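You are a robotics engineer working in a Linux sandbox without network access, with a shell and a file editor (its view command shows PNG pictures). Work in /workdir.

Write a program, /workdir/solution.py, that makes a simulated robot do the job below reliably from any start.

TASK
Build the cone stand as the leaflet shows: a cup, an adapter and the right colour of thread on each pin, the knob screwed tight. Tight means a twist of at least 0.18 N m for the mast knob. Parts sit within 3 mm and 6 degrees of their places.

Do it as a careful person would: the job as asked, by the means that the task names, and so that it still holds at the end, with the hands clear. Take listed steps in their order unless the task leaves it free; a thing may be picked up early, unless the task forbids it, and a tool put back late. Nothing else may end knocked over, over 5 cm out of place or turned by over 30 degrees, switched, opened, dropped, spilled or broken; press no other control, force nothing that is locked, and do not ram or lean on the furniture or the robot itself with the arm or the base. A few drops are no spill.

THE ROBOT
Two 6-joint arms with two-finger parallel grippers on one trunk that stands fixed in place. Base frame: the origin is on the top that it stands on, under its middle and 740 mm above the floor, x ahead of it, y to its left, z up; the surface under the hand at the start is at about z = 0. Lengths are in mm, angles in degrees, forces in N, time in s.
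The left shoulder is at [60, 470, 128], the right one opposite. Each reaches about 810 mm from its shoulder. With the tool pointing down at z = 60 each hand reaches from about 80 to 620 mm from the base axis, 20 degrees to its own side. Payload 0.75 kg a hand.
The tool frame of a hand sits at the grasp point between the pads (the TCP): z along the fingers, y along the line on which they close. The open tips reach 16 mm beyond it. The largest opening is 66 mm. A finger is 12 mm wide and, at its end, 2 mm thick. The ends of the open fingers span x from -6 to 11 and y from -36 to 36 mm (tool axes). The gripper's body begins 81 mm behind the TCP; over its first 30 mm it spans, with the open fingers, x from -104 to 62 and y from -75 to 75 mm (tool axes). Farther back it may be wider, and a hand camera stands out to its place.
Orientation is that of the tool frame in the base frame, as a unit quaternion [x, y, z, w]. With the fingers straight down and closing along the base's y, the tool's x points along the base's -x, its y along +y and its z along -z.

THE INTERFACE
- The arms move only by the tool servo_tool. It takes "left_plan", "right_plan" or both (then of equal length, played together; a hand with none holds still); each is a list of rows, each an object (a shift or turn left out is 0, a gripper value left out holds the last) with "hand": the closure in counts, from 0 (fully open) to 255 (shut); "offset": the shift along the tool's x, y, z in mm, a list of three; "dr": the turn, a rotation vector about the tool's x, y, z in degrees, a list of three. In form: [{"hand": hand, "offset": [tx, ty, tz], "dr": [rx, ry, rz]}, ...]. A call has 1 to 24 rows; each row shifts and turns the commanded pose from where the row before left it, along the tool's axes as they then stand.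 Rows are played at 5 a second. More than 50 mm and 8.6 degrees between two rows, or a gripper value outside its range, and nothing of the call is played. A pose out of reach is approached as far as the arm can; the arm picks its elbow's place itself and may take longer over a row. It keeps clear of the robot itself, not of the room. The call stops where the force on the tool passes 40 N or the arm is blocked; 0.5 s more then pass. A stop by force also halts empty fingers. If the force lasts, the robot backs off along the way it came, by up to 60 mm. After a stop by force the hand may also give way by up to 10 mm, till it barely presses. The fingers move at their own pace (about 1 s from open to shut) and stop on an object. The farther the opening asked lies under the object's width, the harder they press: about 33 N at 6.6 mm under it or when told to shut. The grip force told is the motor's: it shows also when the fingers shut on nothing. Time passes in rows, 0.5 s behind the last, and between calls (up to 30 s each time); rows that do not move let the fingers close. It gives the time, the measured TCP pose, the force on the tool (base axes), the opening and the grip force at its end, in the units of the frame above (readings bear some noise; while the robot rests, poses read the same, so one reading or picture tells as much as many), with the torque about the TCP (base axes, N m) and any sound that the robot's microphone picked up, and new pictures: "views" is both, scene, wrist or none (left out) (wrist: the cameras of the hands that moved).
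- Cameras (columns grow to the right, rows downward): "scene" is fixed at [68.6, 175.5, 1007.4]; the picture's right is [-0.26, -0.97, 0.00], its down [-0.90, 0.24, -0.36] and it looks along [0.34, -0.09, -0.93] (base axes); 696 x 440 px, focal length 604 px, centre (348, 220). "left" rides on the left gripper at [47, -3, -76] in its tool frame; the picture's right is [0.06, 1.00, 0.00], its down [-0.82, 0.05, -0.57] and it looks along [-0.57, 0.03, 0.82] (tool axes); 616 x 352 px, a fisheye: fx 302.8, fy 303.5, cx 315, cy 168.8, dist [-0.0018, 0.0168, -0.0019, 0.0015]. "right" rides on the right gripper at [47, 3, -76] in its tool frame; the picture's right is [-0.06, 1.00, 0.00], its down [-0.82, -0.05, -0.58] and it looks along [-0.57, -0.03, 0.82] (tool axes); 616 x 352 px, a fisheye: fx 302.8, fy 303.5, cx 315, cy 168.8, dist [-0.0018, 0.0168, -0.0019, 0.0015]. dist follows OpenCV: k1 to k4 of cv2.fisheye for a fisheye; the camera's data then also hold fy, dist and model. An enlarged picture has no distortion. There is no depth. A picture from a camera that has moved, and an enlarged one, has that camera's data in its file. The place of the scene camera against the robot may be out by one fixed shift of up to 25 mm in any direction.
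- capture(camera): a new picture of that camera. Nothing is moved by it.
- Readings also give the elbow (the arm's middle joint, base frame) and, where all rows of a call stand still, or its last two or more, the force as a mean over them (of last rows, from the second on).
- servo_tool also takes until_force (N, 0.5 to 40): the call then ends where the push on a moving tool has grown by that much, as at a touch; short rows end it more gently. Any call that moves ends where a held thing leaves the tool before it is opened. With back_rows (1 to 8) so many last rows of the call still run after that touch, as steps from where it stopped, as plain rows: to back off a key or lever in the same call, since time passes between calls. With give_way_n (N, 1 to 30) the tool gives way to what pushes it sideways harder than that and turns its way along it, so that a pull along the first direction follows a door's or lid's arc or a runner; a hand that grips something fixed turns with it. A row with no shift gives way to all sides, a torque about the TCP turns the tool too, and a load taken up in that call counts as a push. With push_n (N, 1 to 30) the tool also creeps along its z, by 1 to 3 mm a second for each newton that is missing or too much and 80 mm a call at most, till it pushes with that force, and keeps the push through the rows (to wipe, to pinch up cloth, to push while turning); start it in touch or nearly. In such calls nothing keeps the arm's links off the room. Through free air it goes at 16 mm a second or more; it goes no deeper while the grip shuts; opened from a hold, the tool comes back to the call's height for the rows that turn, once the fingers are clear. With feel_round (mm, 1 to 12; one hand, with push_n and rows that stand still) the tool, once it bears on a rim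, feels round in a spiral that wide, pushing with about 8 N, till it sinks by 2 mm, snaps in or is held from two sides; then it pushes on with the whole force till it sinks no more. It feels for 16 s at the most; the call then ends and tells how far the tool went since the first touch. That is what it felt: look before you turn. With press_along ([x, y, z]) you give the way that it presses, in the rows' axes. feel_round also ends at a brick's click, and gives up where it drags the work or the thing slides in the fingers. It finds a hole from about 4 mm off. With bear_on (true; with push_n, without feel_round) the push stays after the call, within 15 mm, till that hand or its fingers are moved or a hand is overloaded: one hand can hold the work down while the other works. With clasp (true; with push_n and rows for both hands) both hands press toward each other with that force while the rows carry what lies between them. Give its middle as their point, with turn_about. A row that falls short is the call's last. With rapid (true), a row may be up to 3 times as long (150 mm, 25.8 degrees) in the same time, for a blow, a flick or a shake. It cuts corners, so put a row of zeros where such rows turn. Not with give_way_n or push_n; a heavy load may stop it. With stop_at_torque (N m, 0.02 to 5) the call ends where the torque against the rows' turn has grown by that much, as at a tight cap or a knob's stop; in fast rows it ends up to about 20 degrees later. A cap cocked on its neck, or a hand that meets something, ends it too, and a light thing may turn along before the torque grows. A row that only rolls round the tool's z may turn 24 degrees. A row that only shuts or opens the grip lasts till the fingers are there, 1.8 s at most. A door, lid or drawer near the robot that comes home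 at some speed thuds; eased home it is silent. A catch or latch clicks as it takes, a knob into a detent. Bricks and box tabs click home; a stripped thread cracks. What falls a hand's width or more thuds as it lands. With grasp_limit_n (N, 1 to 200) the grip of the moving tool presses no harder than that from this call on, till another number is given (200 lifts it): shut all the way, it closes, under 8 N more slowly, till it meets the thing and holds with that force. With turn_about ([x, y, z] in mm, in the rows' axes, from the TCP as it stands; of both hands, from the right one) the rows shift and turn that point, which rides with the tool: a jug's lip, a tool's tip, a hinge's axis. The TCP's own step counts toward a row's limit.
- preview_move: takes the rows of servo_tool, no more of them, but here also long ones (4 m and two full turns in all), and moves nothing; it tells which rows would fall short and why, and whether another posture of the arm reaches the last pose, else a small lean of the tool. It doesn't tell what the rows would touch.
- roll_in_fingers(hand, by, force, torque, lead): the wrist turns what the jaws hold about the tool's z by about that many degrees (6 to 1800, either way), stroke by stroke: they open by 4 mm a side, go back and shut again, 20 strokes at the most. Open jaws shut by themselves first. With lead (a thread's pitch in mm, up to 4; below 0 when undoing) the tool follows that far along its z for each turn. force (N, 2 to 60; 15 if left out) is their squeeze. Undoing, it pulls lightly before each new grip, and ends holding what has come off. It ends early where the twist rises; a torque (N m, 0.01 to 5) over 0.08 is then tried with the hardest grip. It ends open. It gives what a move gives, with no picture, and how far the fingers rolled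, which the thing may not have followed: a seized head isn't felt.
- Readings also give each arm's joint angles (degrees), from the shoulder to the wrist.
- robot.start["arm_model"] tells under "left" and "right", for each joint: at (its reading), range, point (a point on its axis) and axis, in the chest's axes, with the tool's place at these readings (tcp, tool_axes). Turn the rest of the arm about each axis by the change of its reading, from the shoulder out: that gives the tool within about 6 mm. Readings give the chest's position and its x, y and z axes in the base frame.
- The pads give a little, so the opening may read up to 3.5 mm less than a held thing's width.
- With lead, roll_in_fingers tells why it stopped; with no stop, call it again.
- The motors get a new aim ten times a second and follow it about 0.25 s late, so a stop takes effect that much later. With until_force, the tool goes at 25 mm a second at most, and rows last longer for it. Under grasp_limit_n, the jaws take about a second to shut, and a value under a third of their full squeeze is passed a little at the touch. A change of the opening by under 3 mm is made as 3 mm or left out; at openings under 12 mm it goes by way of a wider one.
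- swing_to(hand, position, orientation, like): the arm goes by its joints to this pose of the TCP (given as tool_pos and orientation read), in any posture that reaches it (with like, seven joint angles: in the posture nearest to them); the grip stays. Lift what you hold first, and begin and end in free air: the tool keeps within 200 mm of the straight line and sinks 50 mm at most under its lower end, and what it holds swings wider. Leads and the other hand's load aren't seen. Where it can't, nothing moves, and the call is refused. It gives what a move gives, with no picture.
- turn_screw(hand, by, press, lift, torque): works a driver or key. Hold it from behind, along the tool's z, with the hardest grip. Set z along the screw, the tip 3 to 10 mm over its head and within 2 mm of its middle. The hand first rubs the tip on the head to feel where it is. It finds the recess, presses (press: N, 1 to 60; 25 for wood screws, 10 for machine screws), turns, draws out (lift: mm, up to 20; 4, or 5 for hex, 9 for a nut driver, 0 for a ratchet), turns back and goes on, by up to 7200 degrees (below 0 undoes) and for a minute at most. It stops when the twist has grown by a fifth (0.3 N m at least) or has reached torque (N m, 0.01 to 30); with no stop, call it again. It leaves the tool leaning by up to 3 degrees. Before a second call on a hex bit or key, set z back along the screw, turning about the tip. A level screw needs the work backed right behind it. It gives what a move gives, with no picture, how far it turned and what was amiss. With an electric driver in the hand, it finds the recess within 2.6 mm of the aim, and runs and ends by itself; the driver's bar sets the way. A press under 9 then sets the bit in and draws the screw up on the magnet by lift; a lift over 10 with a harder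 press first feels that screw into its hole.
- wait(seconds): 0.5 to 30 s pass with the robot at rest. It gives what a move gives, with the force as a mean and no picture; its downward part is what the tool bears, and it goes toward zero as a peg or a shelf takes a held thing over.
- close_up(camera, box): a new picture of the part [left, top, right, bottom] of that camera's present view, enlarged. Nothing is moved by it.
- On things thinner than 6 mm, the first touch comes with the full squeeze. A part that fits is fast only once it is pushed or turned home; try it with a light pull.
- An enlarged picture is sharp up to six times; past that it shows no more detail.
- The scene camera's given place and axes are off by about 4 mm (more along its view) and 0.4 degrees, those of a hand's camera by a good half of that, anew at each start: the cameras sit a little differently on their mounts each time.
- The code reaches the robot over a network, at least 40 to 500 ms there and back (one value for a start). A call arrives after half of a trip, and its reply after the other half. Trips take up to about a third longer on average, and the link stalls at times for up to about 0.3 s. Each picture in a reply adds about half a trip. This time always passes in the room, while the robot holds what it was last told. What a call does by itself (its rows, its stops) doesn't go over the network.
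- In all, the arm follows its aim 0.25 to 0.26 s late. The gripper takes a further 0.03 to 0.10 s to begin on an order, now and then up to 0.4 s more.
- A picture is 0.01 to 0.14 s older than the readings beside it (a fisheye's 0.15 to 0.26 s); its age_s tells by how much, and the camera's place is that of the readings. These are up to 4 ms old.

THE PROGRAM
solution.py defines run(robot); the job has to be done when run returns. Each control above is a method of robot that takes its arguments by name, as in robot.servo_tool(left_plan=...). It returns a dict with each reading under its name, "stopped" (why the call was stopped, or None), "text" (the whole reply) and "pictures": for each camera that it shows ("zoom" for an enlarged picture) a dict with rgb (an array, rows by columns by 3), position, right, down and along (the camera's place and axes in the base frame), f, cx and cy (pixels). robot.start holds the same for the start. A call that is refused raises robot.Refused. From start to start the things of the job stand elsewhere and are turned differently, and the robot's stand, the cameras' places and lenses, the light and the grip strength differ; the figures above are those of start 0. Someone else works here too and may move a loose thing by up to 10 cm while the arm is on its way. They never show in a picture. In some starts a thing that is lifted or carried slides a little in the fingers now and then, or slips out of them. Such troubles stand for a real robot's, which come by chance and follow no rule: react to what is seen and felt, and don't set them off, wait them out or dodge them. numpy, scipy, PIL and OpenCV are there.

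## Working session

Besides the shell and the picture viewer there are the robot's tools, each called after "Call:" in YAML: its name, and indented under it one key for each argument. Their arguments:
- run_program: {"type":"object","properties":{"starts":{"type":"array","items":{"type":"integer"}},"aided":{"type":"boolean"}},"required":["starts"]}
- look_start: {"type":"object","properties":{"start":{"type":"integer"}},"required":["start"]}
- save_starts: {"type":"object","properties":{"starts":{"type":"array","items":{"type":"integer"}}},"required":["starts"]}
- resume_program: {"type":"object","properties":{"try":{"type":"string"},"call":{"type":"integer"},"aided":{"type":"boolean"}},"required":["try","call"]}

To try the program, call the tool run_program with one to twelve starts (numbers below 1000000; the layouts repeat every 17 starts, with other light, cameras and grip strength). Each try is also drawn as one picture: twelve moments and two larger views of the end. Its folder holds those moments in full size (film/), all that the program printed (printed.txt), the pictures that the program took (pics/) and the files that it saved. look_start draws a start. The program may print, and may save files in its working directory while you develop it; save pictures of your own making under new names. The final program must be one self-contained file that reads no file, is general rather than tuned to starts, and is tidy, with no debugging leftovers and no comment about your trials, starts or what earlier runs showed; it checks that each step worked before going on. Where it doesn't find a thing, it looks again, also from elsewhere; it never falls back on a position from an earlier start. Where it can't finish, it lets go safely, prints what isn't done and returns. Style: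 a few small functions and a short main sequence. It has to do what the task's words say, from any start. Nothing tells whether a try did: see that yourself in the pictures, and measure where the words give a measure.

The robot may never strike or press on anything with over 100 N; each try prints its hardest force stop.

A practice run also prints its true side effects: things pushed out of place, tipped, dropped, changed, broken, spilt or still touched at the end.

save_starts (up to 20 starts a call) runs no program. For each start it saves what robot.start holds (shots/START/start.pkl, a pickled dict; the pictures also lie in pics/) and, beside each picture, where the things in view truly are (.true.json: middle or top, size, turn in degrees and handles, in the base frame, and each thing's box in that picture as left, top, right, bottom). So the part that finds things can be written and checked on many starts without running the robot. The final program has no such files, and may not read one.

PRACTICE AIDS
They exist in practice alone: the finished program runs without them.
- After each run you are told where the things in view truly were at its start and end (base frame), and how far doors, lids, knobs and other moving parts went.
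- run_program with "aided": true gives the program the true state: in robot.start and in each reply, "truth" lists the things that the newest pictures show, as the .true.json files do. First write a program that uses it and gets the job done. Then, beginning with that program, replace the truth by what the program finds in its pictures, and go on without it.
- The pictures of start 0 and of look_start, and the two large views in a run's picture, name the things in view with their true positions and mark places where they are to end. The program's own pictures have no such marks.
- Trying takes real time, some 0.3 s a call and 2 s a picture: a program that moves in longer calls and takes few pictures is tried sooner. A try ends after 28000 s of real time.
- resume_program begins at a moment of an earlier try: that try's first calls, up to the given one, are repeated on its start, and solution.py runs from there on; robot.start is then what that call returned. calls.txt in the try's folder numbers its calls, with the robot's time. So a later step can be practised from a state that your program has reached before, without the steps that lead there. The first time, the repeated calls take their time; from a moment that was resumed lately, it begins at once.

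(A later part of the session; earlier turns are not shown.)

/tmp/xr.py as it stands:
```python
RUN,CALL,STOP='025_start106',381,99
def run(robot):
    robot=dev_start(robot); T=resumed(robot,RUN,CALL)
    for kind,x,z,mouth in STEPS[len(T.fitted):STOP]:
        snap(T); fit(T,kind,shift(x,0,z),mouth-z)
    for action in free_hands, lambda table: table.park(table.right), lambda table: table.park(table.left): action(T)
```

```bash
cd /workdir; cat src/g_work.py src/h_job.py src/z_dev.py
```

```text
# ---------------------------------------------------------------- handling

HOVER = 18  # how high a load waits over what it is to meet


def strain(q):
    """How awkward a posture is."""
    elbow, roll, bend, spin = np.degrees(q[2:])
    return (roll / 60) ** 2 + (spin / 110) ** 2 + max(0, 4 - elbow / 10) ** 2 + max(0, 3 - bend / 10) ** 2


class Plan:
    """The best way for an arm to carry a thing to one of some places; its cost is over 100 if there is none."""

    def __init__(self, table, arm, thing, places, tilts, rise):
        self.table, self.arm, self.thing, self.kind, self.cost = table, arm, thing, thing.shape, np.inf
        for short, tilt in itertools.product((0, 3, 6), tilts):
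            grasp, cost = self.kind.grasp(tilt, short), 10 * short + abs(tilt) / 10
            if cost < self.cost:
                taking, start = self.stance([thing.pose], grasp, self.kind.width + 20, 30)
                if cost + taking < self.cost:
                    giving, end = self.stance(places, grasp, self.kind.width + 8, rise)
                    if cost + taking + giving < self.cost:
                        self.cost, self.grasp, self.start, self.end = cost + taking + giving, grasp, start, end

    def stance(self, places, grasp, width, rise):
        """The cost of the best way to have the hand round the thing at one of the places, and the thing's pose for it."""
        options, best = [], (np.inf, None)
        for place in (place @ turn(Z, yaw) for place in places for yaw in self.kind.twins):
            tool = place @ grasp
            if tool[2, 2] < -0.42 and abs(tool[2, 1]) < 0.55:
                postures = [self.arm.joints(goal) for goal in (tool, tool @ shift(-25 * Z), shift(rise * Z) @ tool)]
                if all(q is not None for q in postures):
                    options.append((max(map(strain, postures)) + 20 * abs(tool[2, 1]), place, tool))
        for cost, place, tool in sorted(options, key=lambda option: option[0]):
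            if cost < best[0]:
                cost += self.table.crowding([tool, tool @ BACK_OFF], min(66, width), ignore=self.thing)
                best = min(best, (cost, place), key=lambda option: option[0])
        return best


def backed_off(arm, tool):
    """The pose behind this one, as far back as the arm reaches."""
    poses = [tool @ shift(-back * Z) for back in range(60, 0, -5)]
    return next((goal for goal in poses if arm.joints(shift(3 * Z) @ goal) is not None), tool)


def sight(table, arm, thing, spread):
    """Measures a thing in a close picture."""
    return locate(thing, [View(arm, thing.middle, thing.shape.radius + 15)], table.things, spread)


def pick(table, plan):
    """Takes the thing, after a close look at it."""
    arm, thing, kind = plan.arm, plan.thing, plan.kind
    note('plan', kind=kind.name, side=arm.side, cost=plan.cost, grasp=plan.grasp, start=plan.start, end=plan.end)
    thing.pose = plan.start
    table.travel(arm, backed_off(arm, thing.pose @ plan.grasp))
    arm.open(66)
    table.astray.append(thing)
    if sight(table, arm, thing, (4, 4, 1.5, 2, 2, 2)) < 0.55:
        raise Trouble(f'the {kind.name} is not where it was')
    arm.open(kind.width + 20)
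    tool = thing.pose @ plan.grasp
    arm.slide(tool @ shift(-25 * Z), tool @ shift(-3 * Z), pace=15)
    arm.settle(tool, 1.0)
    arm.shut(kind.force)
    note('shut', miss=gap(tool, arm.tool()), width=arm.width, force=arm.reply[arm.side + '_finger_force'])
    if not -6 < arm.width - kind.width < 5:
        raise Trouble(f'the fingers did not get the {kind.name}')
    table.forget(table.astray.pop())
    arm.load, arm.held, arm.origin = thing, inv(arm.tool()) @ thing.pose, thing.pose
    arm.held[1, 3] -= apply(arm.held, Z * kind.height)[1]
    arm.rise(70 if table.floor(thing.middle)[2] > MAT_TOP else 30)


def gauge(arm):
    """Measures how the load sits in the fingers, and tells whether it was seen there."""
    load, kind, fits = arm.load, arm.load.shape, []
    view = View(arm, apply(arm.tool() @ arm.held, Z * min(kind.middle[2], 20)), min(kind.radius, 50) + 10)
    for spread in (2, 0.7, 2, 1.5, 5, 1.5), (5, 1, 5, 2, 12, 2):
        if not fits or fits[0][0] < 0.6:
            load.pose = view.tool @ arm.held
            fits.append((locate(load, [view], [], spread, view.tool @ shift(Z * kind.depth)), load.pose))
    score, load.pose = max(fits, key=lambda fit: fit[0])
    arm.held = inv(view.tool) @ load.pose if score > 0.4 else arm.held
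    return score > 0.4


def holding(arm, place, height=0.0):
    """The tool's pose that holds the load so high over the place."""
    return place @ shift(Z * height) @ inv(arm.held)


def release(arm):
    """Lets go and backs off."""
    thing, arm.load = arm.load, None
    thing.pose = arm.tool() @ arm.held
    arm.open(thing.shape.width + 8)
    arm.slide(backed_off(arm, arm.tool()), pace=15)
    arm.open(66)
    return thing


def set_down(table, arm, place):
    table.travel(arm, shift(30 * Z) @ holding(arm, place))
    gauge(arm)
    arm.slide(shift(5 * Z) @ holding(arm, place), pace=12)
    arm.slide(shift(-1 * Z) @ holding(arm, place), pace=3, free=False)
    table.astray.append(arm.load)
    if sight(table, arm, release(arm), (2, 2, 3, 3, 3, 2)) < 0.5:
        raise Trouble('a part did not stay where it was put')
    table.loose.insert(0, table.astray.pop())


def restage(table, thing):
    """Stands the thing up where both arms reach it or, failing that, lays it so that it can be stood up."""
    kind, spots = thing.shape, table.free_spots(thing)
    standing, arms = thing.pose[2, 2] > 0.7, (table.left, table.right)
    places = [shift(spot) for spot in spots]
    plans = [Plan(table, arm, thing, places, kind.tilts if standing else (35, 45, 55, -35, -45, -55), 30) for arm in arms]
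    if min(plan.cost for plan in plans) > 100 and not standing:
        for arm in arms:
            places = [kind.resting(turn(Z, heading(arm.chain.points[1] - spot) + yaw) @ kind.lying, spot) for spot in spots for yaw in (-65, 65)]
            plans.append(Plan(table, arm, thing, places, [way * tilt for tilt in (70, 90, 110, 125, 140) for way in (1, -1)], 30))
    plan = min(plans, key=lambda plan: plan.cost)
    if plan.cost > 100:
        raise Trouble(f'the {kind.name} lies where no hand can take it')
    pick(table, plan)
    set_down(table, plan.arm, plan.end)


def fetch(table, kind, place, rise):
    """Gets a part into the left hand, so held that it can go to the place; gives that place as the hand needs it turned."""
    for _ in range(4):
        thing = table.find(kind)
        plan = Plan(table, table.left, thing, [place], kind.tilts, rise)
        if plan.cost < 100:
            pick(table, plan)
            return plan.end
        restage(table, thing)
    raise Trouble(f'the {kind.name} cannot be brought within reach')


def free_hands(table):
    """Puts a load back where it was taken from, and gets the hands away from the parts."""
    for arm in sorted((table.left, table.right), key=lambda arm: arm.load is None):
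        arm.call('wait', seconds=1)
        arm.aim = None
        if arm.load and arm.width < 5:
            arm.load.pose = arm.tool() @ arm.held
            table.astray.append(arm.load)
            arm.load = None
        if arm.load:
            arm.rise(70)
            set_down(table, arm, arm.origin)
        elif arm.width < 60:
            arm.open(arm.width + 10)
            arm.slide(backed_off(arm, arm.tool()), free=False)
            arm.open(66)


# ---------------------------------------------------------------- the job

TIGHT = 0.18  # N m


def side_view(table, point, yaw, radius):
    """A view from the side by the right hand's camera, at a yaw to the row of pins, with the left hand staying where it is."""
    table.working, low = table.right, point[2] < 100
    return table.look(table.right, point, heading(table.base.pose[:, 0]) % 180 + yaw, 40 if low else 50, 320 if low else 260, radius)


def witness(table, load):
    """Measures the left hand's load against the socket or the mast's head, from two sides."""
    if load.shape is MAST:
        mate, mouth = Thing(SOCKET, table.base.pose), apply(table.base.pose, Z * SOCKET_TOP)
        views = [View(table.left, mouth + 20 * Z, 45), side_view(table, mouth + 20 * Z, -42, 45)]
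    else:
        mate, mouth = table.part(MAST), apply(table.part(MAST).pose, Z * STUD_TOP)
        yaws = sorted((-50, 10), key=lambda yaw: abs(yaw + 90 - heading(table.right.tool()[:, 2])))
        views = [side_view(table, mouth, yaw, min(load.shape.radius, 50) + 15) for yaw in yaws]
    things = [thing for thing in table.things if thing is not mate] + table.left.body()[:2]
    for view in views:
        seen = Thing(mate.shape, mate.pose)
        if locate(seen, [view], things + [load], (2, 2, .7, .1, .1, 2), shift(mouth)) < 0.4:
            raise Trouble('the socket or the mast is not where it was')
        view.fix = shift(mouth - apply(seen.pose @ inv(mate.pose), mouth))
    if locate(load, views, things + [mate], (1.5, 1.5, 1.5, 1.5, 1.5, 0.5), shift(load.pose[:3, 3])) > 0.4:
        table.left.held = inv(table.left.tool()) @ load.pose


def aim(table, arm, seat):
    """Measures the hovering load and what it is to meet; gives its place."""
    base, before = table.base, table.base.pose
    if not gauge(arm):
        raise Trouble(f'the {arm.load.shape.name} is not in the fingers as it should be')
    if arm.load.shape in (MAST, BAR, KNOB):
        witness(table, arm.load)
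    elif locate(base, [View(arm, (before @ seat)[:3, 3], 250)], table.things + [arm.load], (1, 1, .01, .01, .01, .3)) < 0.45:
        base.pose = before
        raise Trouble('the base is not where it was')
    return base.pose @ seat


def height(arm, place):
    """How high the load is over its place."""
    return (inv(place) @ arm.tool() @ arm.held)[2, 3]


def enter(arm, place, mouth):
    """Lines the load up with the mouth, which it meets at that height over its place, and tells whether it went in."""
    arm.settle(holding(arm, place, mouth + HOVER - 3), 1.0)
    arm.slide(holding(arm, place, mouth + 4), pace=6)
    arm.trim(arm.held[:3, 3], apply(place, Z * mouth), arm.load.shape.play)
    note('trimmed', at=(inv(place) @ arm.tool() @ arm.held)[:3, 3], steps=np.degrees(arm.steps_to(arm.held[:3, 3], apply(place, Z * mouth))[3:5]))
    for depth in 5, 10:
        arm.dip(arm.held[:3, 3], apply(place, Z * (mouth - depth)))
        note('dipped' if depth == 5 else 'deeper', at=(inv(place) @ arm.tool() @ arm.held)[:3, 3] - Z * mouth, force=arm.reply[arm.side + '_contact_force'])
        if height(arm, place) < mouth - 1.2:
            return True
    return False


def lower(arm, place, mouth):
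    """Lowers the load to its place and tells whether it got there."""
    for level in sorted({max(mouth - 14, -1), -1}, reverse=True):
        for extra in 0, 2:
            if not extra or height(arm, place) > level + 3.5:
                arm.slide(holding(arm, place, level - extra), pace=10, free=False)
                note('lowered', level=level, at=(inv(place) @ arm.tool() @ arm.held)[:3, 3], force=arm.reply[arm.side + '_contact_force'])
        if height(arm, place) > level + 4:
            return False
    return True


def insert(table, kind, seat, mouth):
    """Fetches a part and puts it on its pin, socket, spigot or stud, as far as it goes without turning."""
    arm = table.left
    seat = inv(table.base.pose) @ fetch(table, kind, table.base.pose @ seat, mouth + HOVER)
    table.travel(arm, holding(arm, table.base.pose @ seat, mouth + HOVER))
    for _ in range(6):
        place = aim(table, arm, seat)
        if enter(arm, place, mouth) and (kind is KNOB or lower(arm, place, mouth)):
            return
        arm.slide(holding(arm, place, mouth + HOVER), pace=12, free=False)
    raise Trouble(f'the {kind.name} does not go home')


def seated(table, thing, seat):
    """Looks whether the thing is on its seat, from where the left hand is and then from elsewhere."""
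    kind, place = thing.shape, table.base.pose @ seat
    for yaw in None, -75, -15:
        thing.pose = place
        if yaw is None:
            view = View(table.left, thing.middle, kind.radius + 15)
        else:
            view = table.look(table.left, thing.middle, yaw, 10, 200 + kind.radius / 2, kind.radius + 15)
        if locate(thing, [view], table.things, (2, 2, 3, 3, 3, 2)) > 0.55:
            miss = gap(place, thing.pose)
            note('seated?', kind=kind.name, miss=miss)
            if norm(miss[:2]) < 8 and abs(miss[2]) < 3 and norm(miss[3:5]) < 5:
                thing.pose = place
                return True
    return False


def recover(table, kind, seat):
    """Frees the hands and looks for what has gone astray, which may have dropped onto its seat."""
    free_hands(table)
    while table.astray:
        thing = table.astray.pop()
        point = thing.middle
        table.forget(thing)
        if thing.shape is kind and norm((point - (table.base.pose @ seat)[:3, 3])[:2]) < 30 and seated(table, thing, seat):
            table.fitted.append(thing)
        else:
            table.search(thing.shape, point)


def put_on(table, kind, seat, mouth):
    """Puts a part on its seat and sees that it is there."""
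    insert(table, kind, seat, mouth)
    if kind is KNOB:
        table.left.roll(-ROLL_LIMIT, 8, sink=3)
        table.fitted.append(Thing(KNOB, table.base.pose @ seat))
        table.left.load = None
        return
    table.astray.append(table.left.load)
    if not seated(table, release(table.left), seat):
        raise Trouble(f'the {kind.name} is not on its seat')
    table.fitted.append(table.astray.pop())


def regrip(table, force):
    """Lets go of the knob, winds the wrist back and takes hold again."""
    arm, knob = table.left, table.part(KNOB)
    arm.open(KNOB.width + 10)
    arm.roll(ROLL_LIMIT, 23)
    arm.settle(shift(apply(knob.pose, Z * 24)) @ hand_down(heading(-arm.tool()[:, 0])), 1.0)
    arm.shut(force)
    if not -6 < arm.width - KNOB.width < 4:
        table.astray.append(knob)
        raise Trouble('the knob has come off')


def steady(table):
    """Sets the right hand's fingers round the bar's end, so that the knob cannot drag the bar askew."""
    arm, bar = table.right, table.part(BAR).pose
    fork = bar @ turn(Z, -1.5 + 180 * (bar[1, 0] > 0)) @ shift(112, 0, BAR_TOP / 2) @ hand_down(180, 70)
    table.working = arm
    table.travel(arm, backed_off(arm, fork))
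    arm.slide(fork @ shift(-3 * Z), pace=12)
    arm.settle(fork, 1.0)
    arm.open(BAR.width + 4)


def tighten(arm, friction):
    """Turns on in small steps till the knob is well tight, and gives the twist that it got."""
    twists = []
    while len(twists) < 4 or len(twists) < 36 and np.mean(twists[-4:]) < 1.5 * TIGHT:
        arm.take_aim()
        arm.roll(np.degrees(arm.aim[5]) - 4, 2)
        twists.append(arm.reply['left_ft_torque'][2] - friction)
    note('tightened', twists=twists, friction=friction, heard=arm.reply.get('heard'))
    return np.mean(twists[-4:])


def check_head(table):
    """Sees that the knob is down on the bar, and that the bar lies along the row of pins."""
    bar, knob = Thing(BAR, table.part(BAR).pose), Thing(KNOB, table.part(KNOB).pose)
    for yaw in -50, 10:
        view, bar.pose, knob.pose = side_view(table, knob.middle, yaw, 65), table.part(BAR).pose, table.part(KNOB).pose
        score = locate(bar, [view], [knob], (1.5, 1.5, 1.5, .5, .5, 3))
        knob.pose = bar.pose @ shift(Z * (BAR_TOP + 1))
        score = min(score, locate(knob, [view], [bar], (.3, .3, 2, .1, .1, .1)))
        lift, skew = (inv(bar.pose) @ knob.pose)[2, 3] - BAR_TOP, gap(table.base.pose, bar.pose)[5]
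        note('head', score=score, lift=lift, skew=skew)
        if score > 0.4 and lift < 1.5 and abs(skew) < 4.5:
            return
    raise Trouble('the knob is not down on a straight bar')


def screw(table):
    """Runs the knob down its thread and tightens it."""
    arm, knob, friction = table.left, table.part(KNOB), [0.04]
    if norm(arm.tool()[:3, 3] - knob.middle) > 35:
        table.travel(arm, shift(apply(knob.pose, Z * 50)) @ hand_down(-90))
    steady(table)
    for _ in range(16):
        regrip(table, 12)
        if not arm.roll(-ROLL_LIMIT, 16, stop_at_torque=0.12):
            friction.append(arm.reply['left_ft_torque'][2])
            note('stroke', Tq=friction[-1], w=arm.width)
            continue
        regrip(table, 30)
        if tighten(arm, np.median(friction)) > 1.15 * TIGHT:
            free_hands(table)
            return check_head(table)
    raise Trouble('the knob does not get tight')


def fit(table, kind, seat, mouth):
    """Does one step of the leaflet, and tries again where something goes wrong."""
    count = len(table.fitted)
    for attempt in range(8):
        try:
            if attempt:
                recover(table, kind, seat)
            if len(table.fitted) == count:
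                put_on(table, kind, seat, mouth)
            return screw(table) if kind is KNOB else None
        except (Trouble, table.left.robot.Refused) as trouble:
            note('TROUBLE', what=str(trouble))
            reason = trouble
    raise Trouble(reason)


# The leaflet's steps: the part, its seat's x and height on the base, and the height at which it meets its pin, socket or stud.
STEPS = ([(CUP, x, PLATE_TOP, PIN_TOP) for x in PINS]
         + [(ADAPTER, x, PLATE_TOP + CUP_FLOOR, PIN_TOP) for x in PINS]
         + [(cone, x, PLATE_TOP + CUP_FLOOR, PIN_TOP) for cone, x in zip(CONES, PINS)]
         + [(MAST, 0, PLATE_TOP, SOCKET_TOP), (BAR, 0, PLATE_TOP + SHOULDER, PLATE_TOP + SHOULDER + 6.75),
            (KNOB, 0, PLATE_TOP + SHOULDER + BAR_TOP, PLATE_TOP + STUD_TOP)])


def run(robot):
    robot = dev_start(robot)
    table, steps = Table(robot), list(STEPS)
    try:
        table.survey()
        while steps:
            kind, x, z, mouth = steps[0]
            snap(table)
            fit(table, kind, shift(x, 0, z), mouth - z)
            steps.pop(0)
    except (Trouble, robot.Refused) as trouble:
        print(f'Gave up, as {trouble}. Not done:', ', '.join(step[0].name for step in steps))
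    for action in free_hands, lambda table: table.park(table.right), lambda table: table.park(table.left):
        with contextlib.suppress(Trouble, robot.Refused):
            action(table)

def note(tag, /, **k):
    np.set_printoptions(precision=2, suppress=True, linewidth=200)
    f = lambda v: ('%.2f' % v if isinstance(v, float) else str(np.r_[v[:3, 3], gap(np.eye(4), v)[3:]]) if np.shape(v) == (4, 4) else str(np.array(v)) if isinstance(v, (list, tuple)) else str(v))
    line = ' '.join([str(getattr(DEV.get('rec'), 'n', '')), tag] + ['%s=%s' % (a, f(b)) for a, b in k.items()])
    if DEV.get('rec'):
        DEV['rec'].note(tag, **k)
        open('log.txt', 'a').write(line + '\n')
    else:
        print(line)
DEV = {}

def note_fit(thing, start, views, things, spread, pivot, score, tries):
    if DEV.get('rec'):
        name = lambda t: getattr(t.shape, 'name', None)
        DEV['rec'].note('fit', kind=name(thing), start=start, end=thing.pose, views=[v.n for v in views], spread=spread, pivot=pivot, score=score,
                        things=[(name(t), t.pose) for t in things if name(t) and t is not thing], why=__import__('sys')._getframe(2).f_code.co_name)
        open('log.txt', 'a').write('%d   fit %s %s score=%.2f tries=%d moved=%s\n' % (DEV['rec'].n, __import__('sys')._getframe(2).f_code.co_name, name(thing), score, tries, gap(inv(pivot) @ start, inv(pivot) @ thing.pose)))

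def snap(T):
    import pickle
    if DEV.get('rec'):
        nm = lambda t: t.shape.name if hasattr(t.shape, 'name') else 'post' if t.shape is POST else 'furniture' if t.shape is FURNITURE else 'rest ' + [k.name for k in RESTS if RESTS[k] is t.shape][0]
        arm = lambda a: dict(errors=a.errors, lag=a.lag, lag_cov=a.lag_cov, aim=a.aim, reply={k: v for k, v in a.reply.items() if k != 'pictures'}, held=a.held, load=a.load and nm(a.load))
        pickle.dump(dict(left=arm(T.left), right=arm(T.right), working=T.working.side, **{k: [(nm(t), t.pose) for t in getattr(T, k)] for k in ('fixtures', 'loose', 'fitted')}),
                    open(DEV.get('dir', '.') + '/snap_%d.pkl' % DEV['rec'].n, 'wb'))
        note('snap', fitted=len(T.fitted))

def resumed(robot, run, n):
    import pickle
    from rec import read
    L = read(f'/workdir/runs/{run}/rec.pkl')
    robot.start = ([k['start'] for name, k, r in L if name == 'note:start'] + [L[0][2]])[0]
    S, T = pickle.load(open(f'/workdir/runs/{run}/snap_{n}.pkl', 'rb')), Table(robot)
    K = {k.name: k for k in [BASE, MAT, CUP, ADAPTER, MAST, BAR, KNOB] + CONES} | {'post': POST, 'furniture': FURNITURE} | {'rest ' + k.name: v for k, v in RESTS.items()}
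    for k in 'fixtures', 'loose', 'fitted':
        setattr(T, k, [Thing(K[a], p) for a, p in S[k]])
    T.mat, T.base, T.working = T.fixtures[2], T.fixtures[3], getattr(T, S['working'])
    for a in T.left, T.right:
        r = S[a.side].pop('reply'); a.__dict__.update(S[a.side]); a.side == S['working'] and a.reply.update(r); a.aim = a.aim if a.aim is None or a.aim.shape == (6,) else a.chain.inverse(a.aim); a.load = a.load and Thing(K[a.load], np.eye(4))
        if DEV.get('rec'): note('calibrated', side=a.side, errors=a.errors, base=T.base.pose)
    if DEV.get('rec'): DEV['rec'].note('start', start=robot.start); DEV['rec'].n = n
    return T

def dev_start(robot):
    import sys; sys.path.insert(0, '/workdir/dev')
    from rec import Rec
    DEV['rec'] = Rec(robot)
    return DEV['rec']
```

```bash
cd /workdir/dev; for f in ed.py build.sh res.sh st.py sv.py t24.py t25.py t21.py wb.py t35.py off.py rec.py; do echo "=== $f"; cat $f; done
```

```text
=== ed.py
def sub(path,*pairs):
    path='/workdir/src/'+path; s=open(path).read()
    for a,b in pairs:
        assert s.count(a)==1,(path,a,s.count(a))
        s=s.replace(a,b)
    open(path,'w').write(s)
def cut(path,start,end,new):
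    path='/workdir/src/'+path; s=open(path).read(); i=s.index(start); j=s.index(end,i) if end else len(s)
    open(path,'w').write(s[:i]+new+s[j:])
=== build.sh
#!/bin/bash
# build.sh [test file]: solution.py = sources + optional dev main
cd /workdir; cat src/*.py > dev/sol.py
if [ -n "$1" ]; then (cat dev/sol.py; echo "import sys; sys.path.insert(0,'/workdir/dev'); from rec import Rec; np.set_printoptions(precision=2,suppress=True,linewidth=170)"; cat $1) > solution.py; else cp dev/sol.py solution.py; fi
python3 -m py_compile solution.py
=== res.sh
#!/bin/bash
# res.sh RUN CALL [STOP]
(echo "RUN,CALL,STOP='$1',$2,${3:-99}"; cat /workdir/dev/xr.py) > /tmp/xr.py; /workdir/dev/build.sh /tmp/xr.py
=== st.py
"""st.py RUN: statistics of a batch"""
import sys,glob,re,collections,numpy as np
np.set_printoptions(precision=2,suppress=True,linewidth=170)
A=collections.defaultdict(list); S=collections.defaultdict(list); M=collections.defaultdict(list)
for d in sorted(sum((glob.glob(f'/workdir/runs/{r}_*') for r in sys.argv[1:]),[])):
    try: L=open(d+'/log.txt').read().split('\n')
    except OSError: continue
    kind=None; n=0; tr=[]
    for l in L:
        if m:=re.search(r'plan kind=(.*?) side',l):
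            if n: A[kind].append(n)
            kind=m[1].split()[-1]; n=0
        n+=' dipped ' in l
        if m:=re.search(r'fit (\w+) (.*?) score=([\d.]+)',l): S[m[1],m[2].split()[-1],kind if m[1] in('aim','witness') else ''].append(float(m[3]))
        if m:=re.search(r'seated\? kind=(.*?) miss=\[(.*)\]',l): M[m[1].split()[-1]].append(np.array(m[2].split(),float))
        if ' head ' in l: print(d[-9:],l)
    if n: A[kind].append(n)
for k,v in A.items(): print(k,'pecks',sorted(collections.Counter(v).items()))
for k,v in sorted(S.items()): print(k,len(v),'score pct 0/5/50',np.percentile(v,[0,5,50]))
for k,v in M.items(): print('seated',k,len(v),'mean',np.mean(v,0),'max',np.abs(v).max(0))
=== sv.py
"""survey bench: caches the survey views of recorded runs"""
from off import *
import glob,os,re
def short(n):
    n=n.split(); return {'spool':'cup','thread':'bar','square':'mast','mast':'knob'}.get(n[0],{'stand':'base' if n[-1]=='base' else 'mat','adapter':'adapter'}.get(n[1]) if n[0]=='cone' else n[0]+' cone')
def head(run,upto):
    """the first calls of a record"""
    p=f'/tmp/head_{run}_{upto}.pkl'
    if not os.path.exists(p):
        L=[]
        with open(f'/workdir/runs/{run}/rec.pkl','rb') as f:
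            while True:
                try: x=pickle.load(f)
                except EOFError: break
                if x[2] and x[2].get('n',0)>upto: break
                L.append(x)
        pickle.dump(L,open(p,'wb'))
    return pickle.load(open(p,'rb'))
def bench(run):
    n=min(int(re.search(r'snap_(\d+)',p)[1]) for p in glob.glob(f'/workdir/runs/{run}/snap_*'))
    L=head(run,n); rb=FakeRobot(L[0][2]); T=Table(rb); S=pickle.load(open(f'/workdir/runs/{run}/snap_{n}.pkl','rb')); V=[]
    for a in T.left,T.right: a.errors=S[a.side]['errors']
    for name,k,r in L[1:]:
        if name=='close_up':
            v=View.__new__(View); v.read(getattr(T,k['camera']),r['pictures']['zoom']); v.n=r['n']; V.append(v)
        elif r and 'left_tool_pos' in r: T.left.reply.update(r)
    P=dict(S['fixtures']); T.mat,T.base=Thing(MAT,P['mat']),Thing(BASE,P['base']); T.fixtures+=[Thing(FURNITURE,T.mat.pose),T.mat,T.base]
    tr=tab.things(int(run.split('start')[1])%17); b=[t for t in tr if short(t['name'])=='base'][0]
    F=T.base.pose@inv(shift(*b['centre'][:2],8)@turn(Z,b['yaw']))
    return T,V,[(short(t['name']),apply(F,t['centre']),t.get('tilt',0)) for t in tr if short(t['name']) not in('base','mat')],S
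RUNS=[r.split('/')[-2] for r in sorted(glob.glob('/workdir/runs/*/snap_40.pkl'))]
if __name__=='__main__':
    for run in RUNS:
        if not run.startswith('025'): continue
        T,V,tr,S=bench(run); things=[Thing(KINDS[n],p) for n,p in S['loose']]; out={}
        for t in things:
            m=min(tr,key=lambda x:norm(x[1]-t.middle))
            for side in 'left','right':
                C=[]
                for v in V:
                    if v.arm.side!=side: continue
                    P=apply(t.pose,t.shape.middle+.6*(t.shape.skin-t.shape.middle)); P=P[v.shows(P,[x for x in things if x is not t]+T.fixtures)]
                    if len(P)>10: C.append(np.median(v.colours(v.pixels(apply(inv(v.camera),P))[None])[0],0))
                if C: out.setdefault((m[0],side),np.median(C,0))
        print(run[-3:],' '.join('%s/%s%s'%(k[0][:3],k[1][0],tuple(int(x) for x in c)) for k,c in sorted(out.items()) if k[1]=='right' or k[0] in('adapter','cup')).replace(', ',','))
=== t24.py
from sv import *
import sol; sol.note=lambda *a,**k: None
for run in RUNS:
    T,V,tr,S=bench(run); t0=time.process_time()
    Table.calibrate=lambda s,a: V if a is s.left else []
    T.survey(); s=''
    for n,p,tilt in tr:
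        m=[t for t in T.loose if t.shape.name==n]
        d=min([norm(t.middle-p) for t in m] or [999])
        if d>3: s+=' %s d=%.0f'%(n,d)
    print(run[-3:],'%.0fs'%(time.process_time()-t0),len(T.loose),s,flush=True)
    pickle.dump([(t.shape.name,t.pose) for t in T.loose],open(f'/tmp/loose_{run}.pkl','wb'))
=== t25.py
from sv import *
import sol; sol.note=lambda *a,**k: None
def state(run,k):
    T,V,tr,S=bench(run); T.loose=[Thing(KINDS[n],p) for n,p in pickle.load(open(f'/tmp/loose_{run}.pkl','rb'))]
    T.fixtures+=[Thing(RESTS[t.shape],t.pose) for t in T.loose if t.shape in RESTS]
    for kind,x,z,m in STEPS[:k]:
        T.forget(T.find(kind)); T.fitted.append(Thing(kind,T.base.pose@shift(x,0,z)))
    return T
def fake_pick(T,plan):
    a=plan.arm; q=np.degrees(a.joints(plan.start@plan.grasp)); tool=plan.start@plan.grasp
    print('   ',a.side,'cost %.1f'%plan.cost,'grasp',plan.grasp[:3,3],'%.0f'%np.degrees(np.arctan2(plan.grasp[0,2],-plan.grasp[2,2])),'roll %.0f'%np.degrees(np.arcsin(tool[2,1])),'q',q.round(),'end',plan.end[:3,3],plan.end[:3,2]); a.load=plan.thing
def fake_down(T,arm,place): arm.load.pose=place; arm.load=None
sol.pick,sol.set_down=fake_pick,fake_down
if __name__=='__main__':
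  for run in RUNS:
    for k in 8,10:
        T=state(run,k); kind,x,z,m=STEPS[k]; th=T.find(kind)
        if th.pose[2,2]>.98: continue
        print(run,kind.name,th.middle,th.pose[:3,2]); t0=time.process_time()
        try: fetch(T,kind,T.base.pose@shift(x,0,z),m-z+HOVER)
        except Trouble as e: print('    TROUBLE',e)
        print('    cpu %.1f'%(time.process_time()-t0))
=== t21.py
from off import *
import traceback
class Replay:
    Refused=type('Refused',(Exception,),{})
    def __init__(s,run):
        L=read(f'/workdir/runs/{run}/rec.pkl'); s.start=L[0][2]; s.L=[x for x in L[1:] if not x[0].startswith('note')]; s.i=0
    def __getattr__(s,n):
        def f(**k):
            name,k0,r=s.L[s.i]; s.i+=1; assert name==n,(s.i,name,n); return r
        return f
if __name__=='__main__':
    T=Table(Replay(sys.argv[1]))
    try: T.survey()
    except Trouble: traceback.print_exc(); print(T.left.errors,T.left.robot.i)
    arm=T.left
    for x,y,yaw,tilt,d in TOURS['left']:
        goal=hand_down(yaw,tilt); goal[:3,3]=T.base.pose[:3,3]+(x,y,0)-apply(goal,arm.mount[:3,3]+d*np.array([-.4,0,.917]))
        q=arm.chain.inverse(inv(arm.stand)@goal); print(yaw,arm.joints(goal) is not None,None if q is None else np.degrees(q)-arm.errors[6:12])
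    print(np.degrees(arm.chain.low),np.degrees(arm.chain.high))
=== wb.py
"""witness bench helpers"""
from off import *
import types
KINDS[None]=SOCKET
def cases(kind=None,path='/tmp/wit.pkl'):
    for c in pickle.load(open(path,'rb')):
        if kind and c['load'][0]!=kind: continue
        views=[]
        for d in c['views']:
            v=View.__new__(View); v.rgb,v.f,v.centre,v.n,v.fix,v.q,v.hand=d['rgb'],d['f'],d['centre'],d['n'],np.eye(4),None,fingers(round(d['width'])); v.side=d['side']
            v.arm=types.SimpleNamespace(tool=lambda q,t=d['tool']:t,mount=d['mount']); views.append(v)
        c['views']=views; c['body']=[Thing(PALM,c['tool']),Thing(fingers(round(c['width'])),c['tool'])]
        yield c
sol.note_fit=lambda *a:None
=== t35.py
from t32 import *
def mk(sp,top):
    pieces=[section(6,.55,.1,169.75),block((-3.75,3.75),(-3.75,3.75),(169.75,176.75)),lathe((2.9,176.75),(2.9,186.4),(2.05,STUD_TOP),sides=16)]
    E=np.vstack([edges(p,ANY,s) for p,s in zip(pieces,sp)]); return E[E[:,0,2]>top]
MAST.edges=mk((3.5,1.5,1.5),0); HEAD=Shape([block((-1,1),(-1,1),(0,1))]); HEAD.planes,HEAD.middle,HEAD.radius=MAST.planes,MAST.middle,MAST.radius; HEAD.edges=mk((1.5,1.5,1.5),155)
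IM=[]
for c in cases("bar"):
    if f"{c['run'][-3:]}:{c['n']}" not in sys.argv[1:]: continue
    load,T,mates,mouth=setup(c); T+=c['body']; m=mates[0]; O=[t for t in T if t is not m]+[load]; log=''
    for v in c['views']:
        seen=Thing(MAST,m.pose); s=locate(seen,[v],O,(4,4,4,.1,.1,2),shift(mouth),tries=30); d=apply(seen.pose@inv(m.pose),mouth)-mouth; v.fix=shift(-d)
        seen=Thing(HEAD,m.pose); s2=locate(seen,[v],O,(.7,.7,2,.1,.1,1),shift(mouth),tries=10); d2=apply(seen.pose@inv(m.pose),mouth)-mouth; v.fix=shift(-d2)@v.fix
        log+=' %.2f %s %.2f %s |'%(s,d.round(1),s2,d2.round(1))
    start=load.pose; piv=pose(start[:3,3],c['tool'][:3,:3]); s=locate(load,c['views'],T,(3,2,3,1.5,2,1),piv,tries=20)
    print(c['run'][-3:],c['n'],log,'%.2f'%s,np.array([agreement([Trace(v,load,T,3)]) for v in c['views']]),gap(inv(piv)@start,inv(piv)@load.pose)[:3])
    if f"{c['run'][-3:]}:{c['n']}" in sys.argv[1:]:
        for v in c['views']: IM.append(overlay(v,[load,m],T+[load]))
mont(IM,4,sc=.75)
=== off.py
"""dev: offline replay helpers"""
import sys,time,pickle; sys.path.insert(0,'/workdir/dev')
import sol; from sol import *; from rec import read; import tab
np.set_printoptions(precision=2,suppress=True,linewidth=170)
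class FakeRobot:
    def __init__(s,start): s.start=start
def load(run):
    L=read(f'/workdir/runs/{run}/rec.pkl'); rb=FakeRobot(([k['start'] for n,k,r in L if n=='note:start']+[L[0][2]])[0]); arms={s:Arm(rb,s,dict(rb.start)) for s in('left','right')}; views=[]; tag=None; n=0
    for name,k,r in L[1:]:
        if name.startswith('note'):
            if name=='note:view': tag=k.get('name')
            continue
        n=r.get('n',n+1)
        if name=='close_up' and k['camera']!='scene':
            v=View.__new__(View); v.read(arms[k['camera']],r['pictures']['zoom']); v.tag=tag; v.n=n; v.side=k['camera']; views.append(v)
        elif 'left_tool_pos' in r:
            for a in arms.values(): a.reply=r
    return arms,views
def overlay(view,things,others=(),reach=3,sc=1,fingers=False,**o):
    im=cv2.resize(view.rgb[...,::-1],None,fx=sc,fy=sc,interpolation=cv2.INTER_CUBIC)
    dot=lambda p,c,r=14: cv2.circle(im,tuple(int(v) for v in ((p+.5)*sc-.5)*16),r,c,-1,cv2.LINE_AA,4)
    for t in things:
        fr=inv(view.camera)@t.pose; rows=t.shape.edges; f=np.einsum('ni,nki->nk',inv(fr)[:3,3]-rows[:,0],rows[:,2:4])>0; rows=rows[f[:,0]!=f[:,1]]
        rows=rows[view.shows(apply(t.pose,rows[:,0]),{t,*others},**o)]
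        for p in view.pixels(apply(fr,rows[:,0])): dot(p,(0,0,255))
        tr=Trace(view,t,others,reach,**o)
        for p,m in zip(view.pixels(apply(fr,tr.points)),tr.misses()):
            if abs(m)<1: dot(p,(0,255,0))
    if fingers:
        P=apply(inv(view.camera)@view.tool,view.hand.skin); P=P[P[:,2]>3]
        for p in view.pixels(P):
            if abs(p).max()<2000: dot(p,(255,0,255),10)
    cv2.putText(im,str(getattr(view,'n','')),(3,16),0,.6,(255,0,255),2)
    return im
def mont(ims,cols,path='/tmp/m.png',sc=1):
    ims=[cv2.resize(i,None,fx=sc,fy=sc,interpolation=cv2.INTER_AREA) for i in ims]; h=max(i.shape[0] for i in ims); w=max(i.shape[1] for i in ims)
    M=np.zeros((-(-len(ims)//cols)*h,cols*w,3),np.uint8)
    for k,i in enumerate(ims): M[k//cols*h:k//cols*h+i.shape[0],k%cols*w:k%cols*w+i.shape[1]]=i
    cv2.imwrite(path,M)
def notes(run):
    return [(n[5:],k) for n,k,r in read(f'/workdir/runs/{run}/rec.pkl') if n.startswith('note')]
def calibrated(run):
    arms,V=load(run)
    for t,k in notes(run):
        if t=='calibrated': arms[k['side']].errors=k['errors']; bp=k['base']
    return arms,{v.n:v for v in V},bp
KINDS={k.name:k for k in [BASE,MAT,CUP,ADAPTER,MAST,BAR,KNOB]+CONES}
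def fits(run):
    """recorded fits: dicts with live views and things"""
    arms,V,bp=calibrated(run); out=[]
    for t,k in notes(run):
        if t=='fit':
            k=dict(k); k['n']=k['views'][-1]; k['views']=[V[n] for n in k['views']]; k['things']=[Thing(KINDS[n],p) for n,p in k['things']]; k['run']=run; out.append(k)
    return out
def refit(k,**o):
    t=Thing(KINDS[k['kind']],k['start']); s=locate(t,k['views'],k['things'],o.pop('spread',k['spread']),k['pivot'],**o); return t,s
def show(k,t=None,**o):
    t=t or Thing(KINDS[k['kind']],k['end']); im=overlay(k['views'][-1],[t],k['things'],**o)
    cv2.putText(im,k['run'],(60,16),0,.5,(255,0,255),1); return im
=== rec.py
import pickle,time,atexit
class Rec:
    """dev: records all calls and replies"""
    def __init__(s,robot):
        s._r=robot; s.start=robot.start; s.Refused=robot.Refused; s.f=open('rec.pkl','wb'); s.n=0; pickle.dump(('start',{},robot.start),s.f)
    def __getattr__(s,n):
        def f(**k):
            t=time.time(); r=getattr(s._r,n)(**k); r['wall']=time.time()-t; r['cpu']=time.process_time(); s.n+=1; r['n']=s.n; s.last=r; pickle.dump((n,k,r),s.f); s.f.flush()
            if r.get('stopped'): open('log.txt','a').write('%d   [%s stopped: %s]\n'%(s.n,n,r['stopped']))
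            return r
        return f
    def note(s,tag,/,**k): pickle.dump(('note:'+tag,k,None),s.f); s.f.flush()
def read(path):
    L=[]
    with open(path,'rb') as f:
        while True:
            try: L.append(pickle.load(f))
            except EOFError: return L
```

```bash
cd /workdir; ls runs | tail -30; diff dev/src_028/f_cell.py src/f_cell.py | head -150
```

```text
021_start0
022_start0
023_start0
024_start0
025_start102
025_start103
025_start104
025_start105
025_start106
025_start107
025_start108
025_start109
025_start110
025_start111
025_start112
025_start113
026_start106
027_start106
028_start114
028_start115
028_start116
028_start117
028_start118
028_start119
028_start120
028_start121
028_start122
028_start124
028_start126
028_start129
10c10
< BACK_OFF = shift(-60 * Z)
---
> BACK_OFF, TOUCH = shift(-60 * Z), 1000
40a41,45
>     def clearance(self, thing, ignore=None):
>         """How far the thing is from the table and from all other things."""
>         points = apply(thing.pose, thing.shape.skin)
>         return min(points[:, 2].min(), *(other.distance(points) for other in self.things if other is not ignore))
> 
42c47
<         """Grows as the hand and its load come near to things at these poses; over 100 they touch."""
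---
>         """Grows as the hand and its load come near to things at these poses; from TOUCH on they touch."""
48c53
<             cost += (10 * np.maximum(0, 1 - gaps / wanted) ** 2 + 100 * (gaps < 0.5)).sum()
---
>             cost += (10 * np.maximum(0, 1 - gaps / wanted) ** 2 + TOUCH * (gaps < 0.5)).sum()
89,97c94,100
<     def detect(self, kind, views, count=1, spread=(10, 10, 3, 5, 5, 10), needed=0.55):
<         """Things of a kind that the views show, the clearest first."""
<         found, height = [], dict(mat=MAT_TOP, base=20, mast=28, bar=26).get(kind.name, MAT_TOP + 2 + kind.middle[2] * 0.7)
<         spots = (spot for spot in blobs(kind, views, self.fixtures[:2], height) if self.room(spot[0]) > min(10, kind.width / 3))
<         for place, yaw in itertools.islice(spots, count + 4):
<             point = self.floor(place) + Z * dict(mat=-MAT_TOP, mast=10, bar=10).get(kind.name, 0)
<             near = [view for view in views if view.shows(np.r_[place, height][None], self.fixtures[:2])[0]]
<             near = sorted(near, key=lambda view: norm(view.camera[:3, 3] - point))[:4]
<             guesses = [Thing(kind, kind.resting(turn(Z, yaw) @ rest, point + slid * turn(Z, yaw)[:3, 0]))
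---
>     def rested(self, kind, views):
>         """For each likely spot, the poses in which a thing of the kind could rest there."""
>         height = dict(mat=MAT_TOP, base=20, mast=28, bar=26).get(kind.name, MAT_TOP + 2 + kind.middle[2] * 0.7)
>         for _, place, yaw in blobs(kind, views, self.fixtures[:2], height):
>             if self.room(place) > min(10, kind.width / 3):
>                 point = self.floor(place) + Z * dict(mat=-MAT_TOP, mast=10, bar=10).get(kind.name, 0)
>                 yield [kind.resting(turn(Z, yaw) @ rest, point + slid * turn(Z, yaw)[:3, 0])
98a102,119
> 
>     def tumbled(self, kind, views):
>         """The same for a thing that may have fallen on or against others."""
>         spots = [(-merit, height, *place, yaw) for height in (15, 35, 55, 75, 95)
>                  for merit, place, yaw in itertools.islice(blobs(kind, views, self.things, height), 3)]
>         for _, height, x, y, yaw in sorted(spots):
>             yield [shift(x, y, height) @ turned @ shift(-kind.middle) for turned in kind.tumbles(yaw)]
> 
>     def detect(self, kind, views, spots, count=1, spread=(10, 10, 3, 5, 5, 10), needed=0.55):
>         """Things of a kind that the views show at the spots, the clearest first."""
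>         found = []
>         for places in itertools.islice(spots(kind, views), count + 4):
>             guesses = [Thing(kind, place) for place in places]
>             point = guesses[0].middle + 3 * Z
>             near = [view for view in views if view.shows(point[None], self.fixtures[:2])[0]]
>             near = sorted(near, key=lambda view: norm(view.camera[:3, 3] - point))[:4]
>             if not near:
>                 continue
102,103c123,124
<             note('detect', kind=kind.name, place=place, score=score, middle=best.middle, z=best.pose[:3, 2])
<             if score > needed and (not kind.width or coloured(best, near, self.things)):
---
>             note('detect', kind=kind.name, place=point, score=score, middle=best.middle, z=best.pose[:3, 2], clear=self.clearance(best))
>             if score > needed and (not kind.width or -4 < self.clearance(best) < 14 and coloured(best, near, self.things)):
128c149
<         """Finds the base with an arm that is not calibrated yet, and gives that view."""
---
>         """Looks for the base; gives a view of it and its pose in that view."""
133c154
<             bases = self.detect(BASE, [view], spread=(30, 30, 20, 5, 5, 10), needed=0.72)
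---
>             bases = self.detect(BASE, [view], self.rested, spread=(30, 30, 20, 5, 5, 10), needed=0.72)
136,138c157
<                 self.base = self.base or Thing(BASE, shift(self.floor(base.pose[:, 3])) @ turn(Z, heading(base.pose[:, 0])))
<                 arm.errors[:6] = gap(arm.stand @ shift(arm.chain.points[1]), self.base.pose @ inv(base.pose) @ shift(arm.chain.points[1]))
<                 return view
---
>                 return view, base.pose
140a160,171
>     def follow_base(self):
>         """Measures the base anew, and takes along what is fitted on it."""
>         before, spread = self.base.pose, (5, 5, .01, .01, .01, 2)
>         view = self.look(self.left, before[:3, 3], -65, 0, 350)
>         if locate(self.base, [view], self.things, spread) < 0.6:
>             self.base.pose = before
>             view, seen = self.sight_base(self.left)
>             self.base.pose = level(seen, MAT_TOP)
>             locate(self.base, [view], self.things, spread)
>         for thing in self.fitted:
>             thing.pose = self.base.pose @ inv(before) @ thing.pose
> 
143c174,177
<         views = [self.sight_base(arm)]
---
>         arm.errors, foot = np.zeros(18), shift(arm.chain.points[1])
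>         view, seen = self.sight_base(arm)
>         self.base, views = self.base or Thing(BASE, level(seen, MAT_TOP)), [view]
>         arm.errors[:6] = gap(foot, self.base.pose @ inv(seen) @ foot)
156c190
<         for self.mat in self.detect(MAT, views, spread=(30, 30, .01, .01, .01, 5)):
---
>         for self.mat in self.detect(MAT, views, self.rested, spread=(30, 30, .01, .01, .01, 5)):
161a196
>         self.fixtures, self.base, self.mat = self.fixtures[:1], None, None
165c200
<             self.loose += self.detect(kind, views, missing) if missing else []
---
>             self.loose += self.detect(kind, views, self.rested, missing) if missing else []
180,184c215,221
<             for thing in self.detect(kind, views) if len(views) > 1 else ():
<                 note('refound', kind=kind.name, middle=thing.middle, z=thing.pose[:3, 2])
<                 self.loose.insert(0, thing)
<                 return True
<         return False
---
>             if len(views) > 1 and (found := self.detect(kind, views, self.rested, needed=0.7)):
>                 break
>         else:
>             found = self.detect(kind, views, self.tumbled, spread=(12, 12, 12, 20, 20, 20), needed=0.7) or self.detect(kind, views, self.either)
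>         for thing in found: note('refound', kind=kind.name, middle=thing.middle, z=thing.pose[:3, 2])
>         self.loose[:0] = found
>         return bool(found)
191c228
<             for thing in self.detect(kind, [self.look(arm, point, heading(point - arm.chain.points[1]))]):
---
>             for thing in self.detect(kind, [self.look(arm, point, heading(point - arm.chain.points[1]))], self.rested, needed=0.45):
208,209c245,246
<     def free_spots(self, thing, count=3):
<         """Flat, free points that both arms reach well."""
---
>     def free_places(self, thing, turns):
>         """Poses for the thing, so turned, at up to three flat, free spots that both arms reach well."""
214c251
<         chosen = []
---
>         chosen, places = [], []
216,218c253,257
<             if all(norm(spot - other) > 45 for other in chosen):
<                 chosen.append(spot)
<         return chosen[:count]
---
>             if len(chosen) < 3 and all(norm(spot - other) > 45 for other in chosen):
>                 poses = [thing.shape.resting(turned, spot) for turned in turns]
>                 poses = [place for place in poses if self.clearance(Thing(thing.shape, shift(10 * Z) @ place), thing) > 9]
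>                 chosen, places = chosen + [spot] * bool(poses), places + poses
>         return places
```

```bash
cd /workdir/dev; for f in t29.py t32.py t33.py xr.py; do echo "=== $f"; cat $f; done; ls -la /tmp/wit.pkl; cat ../runs/028_start117/log.txt | tail -20 | cut -c1-200
```

```text
=== t29.py
"""witness cases, cached"""
from off import *
import glob,os
KINDS[None]=SOCKET
def collect(run):
    L=read(f'/workdir/runs/{run}/rec.pkl'); arms,V,bp=calibrated(run); out=[]; last=None; F=[]
    for name,k,r in L:
        if r and 'left_tool_pos' in r: last={a:b for a,b in r.items() if a!='pictures'}
        if name=='note:fit' and k['why']=='witness':
            F.append(k)
            if len(k['views'])==2 or k['score']<0.4 and k['kind'] in(None,'mast') and len(k['views'])==1:
                n=max(m for m in V if m<=last['n']+1); ns=sorted(m for m in V if m<=n)[-2:]
                arms['left'].reply=last
                out.append(dict(run=run,n=ns[-1],views=[V[m] for m in ns],tool=arms['left'].tool(),width=arms['left'].width,base=[p for a,p in k['things'] if a=='base'][0],
                   things=[(a,p) for a,p in k['things']],load=(k['kind'],k['start']) if len(k['views'])==2 else k['things'][-1],end=k['end'] if len(k['views'])==2 else None,score=k['score']))
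    return out
if __name__=='__main__':
    C=[]
    for d in sorted(glob.glob('/workdir/runs/028_*')):
        for c in collect(os.path.basename(d)):
            for v in c['views']: v.arm=type('A',(),{})() if 0 else v.arm
            c['views']=[dict(rgb=v.rgb,f=v.f,centre=v.centre,n=v.n,side=v.side,tool=v.arm.tool(v.q),mount=v.arm.mount,width=66 if v.side=='right' else c['width']) for v in c['views']]
            C.append(c); print(c['run'],c['n'],c['load'][0],'%.2f'%c['score'],[v['n'] for v in c['views']])
    pickle.dump(C,open('/tmp/wit.pkl','wb'))
=== t32.py
from wb import *
def section(h,c,z0,z1): return np.vstack([block((-h,h),(-h+c,h-c),(z0,z1)),block((-h+c,h-c),(-h,h),(z0,z1))])
def anchor(view,mates,mouth,things):
    for mate,spread in zip(mates,[(4,4,3,.1,.1,2) if view.side=='right' else (1.5,1.5,.7,.1,.1,1),(.7,.7,.5,.1,.1,1)]):
        seen=Thing(mate.shape,mate.pose); others=[t for t in things if t is not mate]
        score=locate(seen,[view],others,spread,shift(mouth))
        view.fix=shift(mouth-apply(seen.pose@inv(mate.pose),mouth))@view.fix
        view.log=getattr(view,'log','')+' %.2f %s'%(score,(apply(seen.pose@inv(mate.pose),mouth)-mouth).round(1))
    return score
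def setup(c):
    kind=KINDS[c['load'][0]]; T=[Thing(KINDS[a],p) for a,p in c['things'] if a and a!=kind.name]; g=lambda k:[t for t in T if t.shape is k][0]
    if kind is MAST: mates,mouth=[g(BASE),Thing(SOCKET,c['base'])],apply(c['base'],Z*SOCKET_TOP)
    else:
        if not any(t.shape is MAST for t in T): T.append(Thing(MAST,c['base']@shift(Z*PLATE_TOP)))
        mates,mouth=([g(BAR)] if kind is KNOB else [])+[g(MAST)],apply(g(MAST).pose,Z*STUD_TOP)
    return Thing(kind,c['load'][1]),T,mates,mouth
if __name__=='__main__':
  out=[]
  for c in cases():
    load,T,mates,mouth=setup(c); T+=c['body']
    for v in c['views']: anchor(v,mates,mouth,T+[load])
    print(c['run'][-3:],c['n'],c['load'][0],*[v.log+' |' for v in c['views']]); out.append([v.fix for v in c['views']])
  pickle.dump(out,open('/tmp/fix.pkl','wb'))
=== t33.py
from t32 import *
FIX=pickle.load(open('/tmp/fix.pkl','rb'))
pieces=[section(6,.55,.1,169.75),block((-3.75,3.75),(-3.75,3.75),(169.75,176.75)),lathe((2.9,176.75),(2.9,186.4),(2.05,STUD_TOP),sides=16)]
MAST.edges=np.vstack([edges(p,ANY,s) for p,s in zip(pieces,(3.5,1.5,1.5))])
ims=[]
for c,fix in zip(cases(),FIX):
    if c['load'][0]!=sys.argv[1]: continue
    load,T,mates,mouth=setup(c); T+=c['body']
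    for v,f in zip(c['views'],fix): v.fix=f
    start=load.pose; piv=pose(start[:3,3],c['tool'][:3,:3]); t0=time.time()
    s=locate(load,c['views'],T+mates,eval(sys.argv[2]),piv,tries=int(sys.argv[3]))
    per=[agreement([Trace(v,load,T+mates,3)]) for v in c['views']]
    print(c['run'][-3:],c['n'],'%.2f -> %.2f'%(c['score'],s),np.array(per),gap(inv(piv)@start,inv(piv)@load.pose),'diff',gap(c['end'],load.pose)[:3] if c['end'] is not None else '', '%.1fs'%(time.time()-t0))
    if len(sys.argv)>4 and f"{c['run'][-3:]}:{c['n']}" in sys.argv[4:]:
        for v in c['views']: ims.append(overlay(v,[load,mates[-1]],T+[load]))
if ims: mont(ims,4 if len(ims)>4 else 2,sc=.75 if len(ims)>4 else 1)
=== xr.py
def run(robot):
    robot=dev_start(robot); T=resumed(robot,RUN,CALL)
    for kind,x,z,mouth in STEPS[len(T.fitted):STOP]:
        snap(T); fit(T,kind,shift(x,0,z),mouth-z)
    for action in free_hands, lambda table: table.park(table.right), lambda table: table.park(table.left): action(T)
-rw-r--r-- 1 agent agent 175642070 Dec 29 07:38 /tmp/wit.pkl
1081   fit sight knob score=0.88 tries=2 moved=[ 0.02 -0.11 -0.05 -0.13 -0.08  0.09]
1085 shut miss=[-0.29  0.14  0.79 -0.06 -0.12  0.02] width=24.80 force=19.50
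1088   fit gauge knob score=0.81 tries=2 moved=[ 0.3  -0.19 -0.06 -0.19 -0.33  0.  ]
1094   fit sight knob score=0.86 tries=2 moved=[-0.07 -0.46 -0.61 -0.02 -0.1  -0.18]
1094 plan kind=knob side=right cost=7.21 grasp=[ -0.   0.  20.   0. 180.   0.] start=[170.03  58.92  -1.41  -0.03  -0.14  74.79] end=[170.   0.   0.   0.   0.  75.]
1100   fit sight knob score=0.81 tries=2 moved=[ 1.56  0.32  0.95 -0.35 -0.43 -0.06]
1109 shut miss=[-0.46  0.92  0.89  0.19  0.1  -0.03] width=24.00 force=19.40
1112   fit gauge knob score=0.80 tries=10 moved=[-1.17 -0.77 -0.28 -0.02 -0.86 -0.05]
1118   fit sight knob score=0.83 tries=2 moved=[-1.07 -0.64 -0.35 -0.31 -0.87  0.05]
1118 plan kind=knob side=left cost=6.66 grasp=[ -0.   0.  20.   0. 180.   0.] start=[169.99  -0.9   -0.8   -0.04  -0.93 -15.  ] end=[170.  60.   0.   0.   0. -75.]
1123   fit sight knob score=0.81 tries=3 moved=[-1.28  0.2  -0.28 -0.18  0.3  -0.  ]
1128 shut miss=[-0.76  0.06  0.04  0.19  0.02 -0.25] width=25.20 force=17.90
1131   fit gauge knob score=0.81 tries=2 moved=[-0.22 -0.18  0.12 -0.2  -0.13  0.01]
1137   fit sight knob score=0.84 tries=2 moved=[-0.04 -0.58 -0.36 -0.35  0.   -0.09]
1137 plan kind=knob side=left cost=6.65 grasp=[ -0.   0.  20.   0. 180.   0.] start=[169.87  59.46  -1.13  -0.11  -0.12 -75.27] end=[170.  60.   0.   0.   0. -75.]
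1140   fit sight knob score=0.83 tries=2 moved=[-0.13 -0.07  0.1  -0.08 -0.05  0.09]
1144 shut miss=[ 0.12  0.22 -0.21  0.03  0.29  0.18] width=25.20 force=18.60
1147   fit gauge knob score=0.81 tries=2 moved=[ 1.47 -0.2  -0.19 -0.17 -0.17  0.  ]
1153   fit sight knob score=0.86 tries=2 moved=[ 0.13 -0.79 -0.02  0.06 -0.03 -0.08]
1153 TROUBLE what=the knob cannot be brought within reach
```

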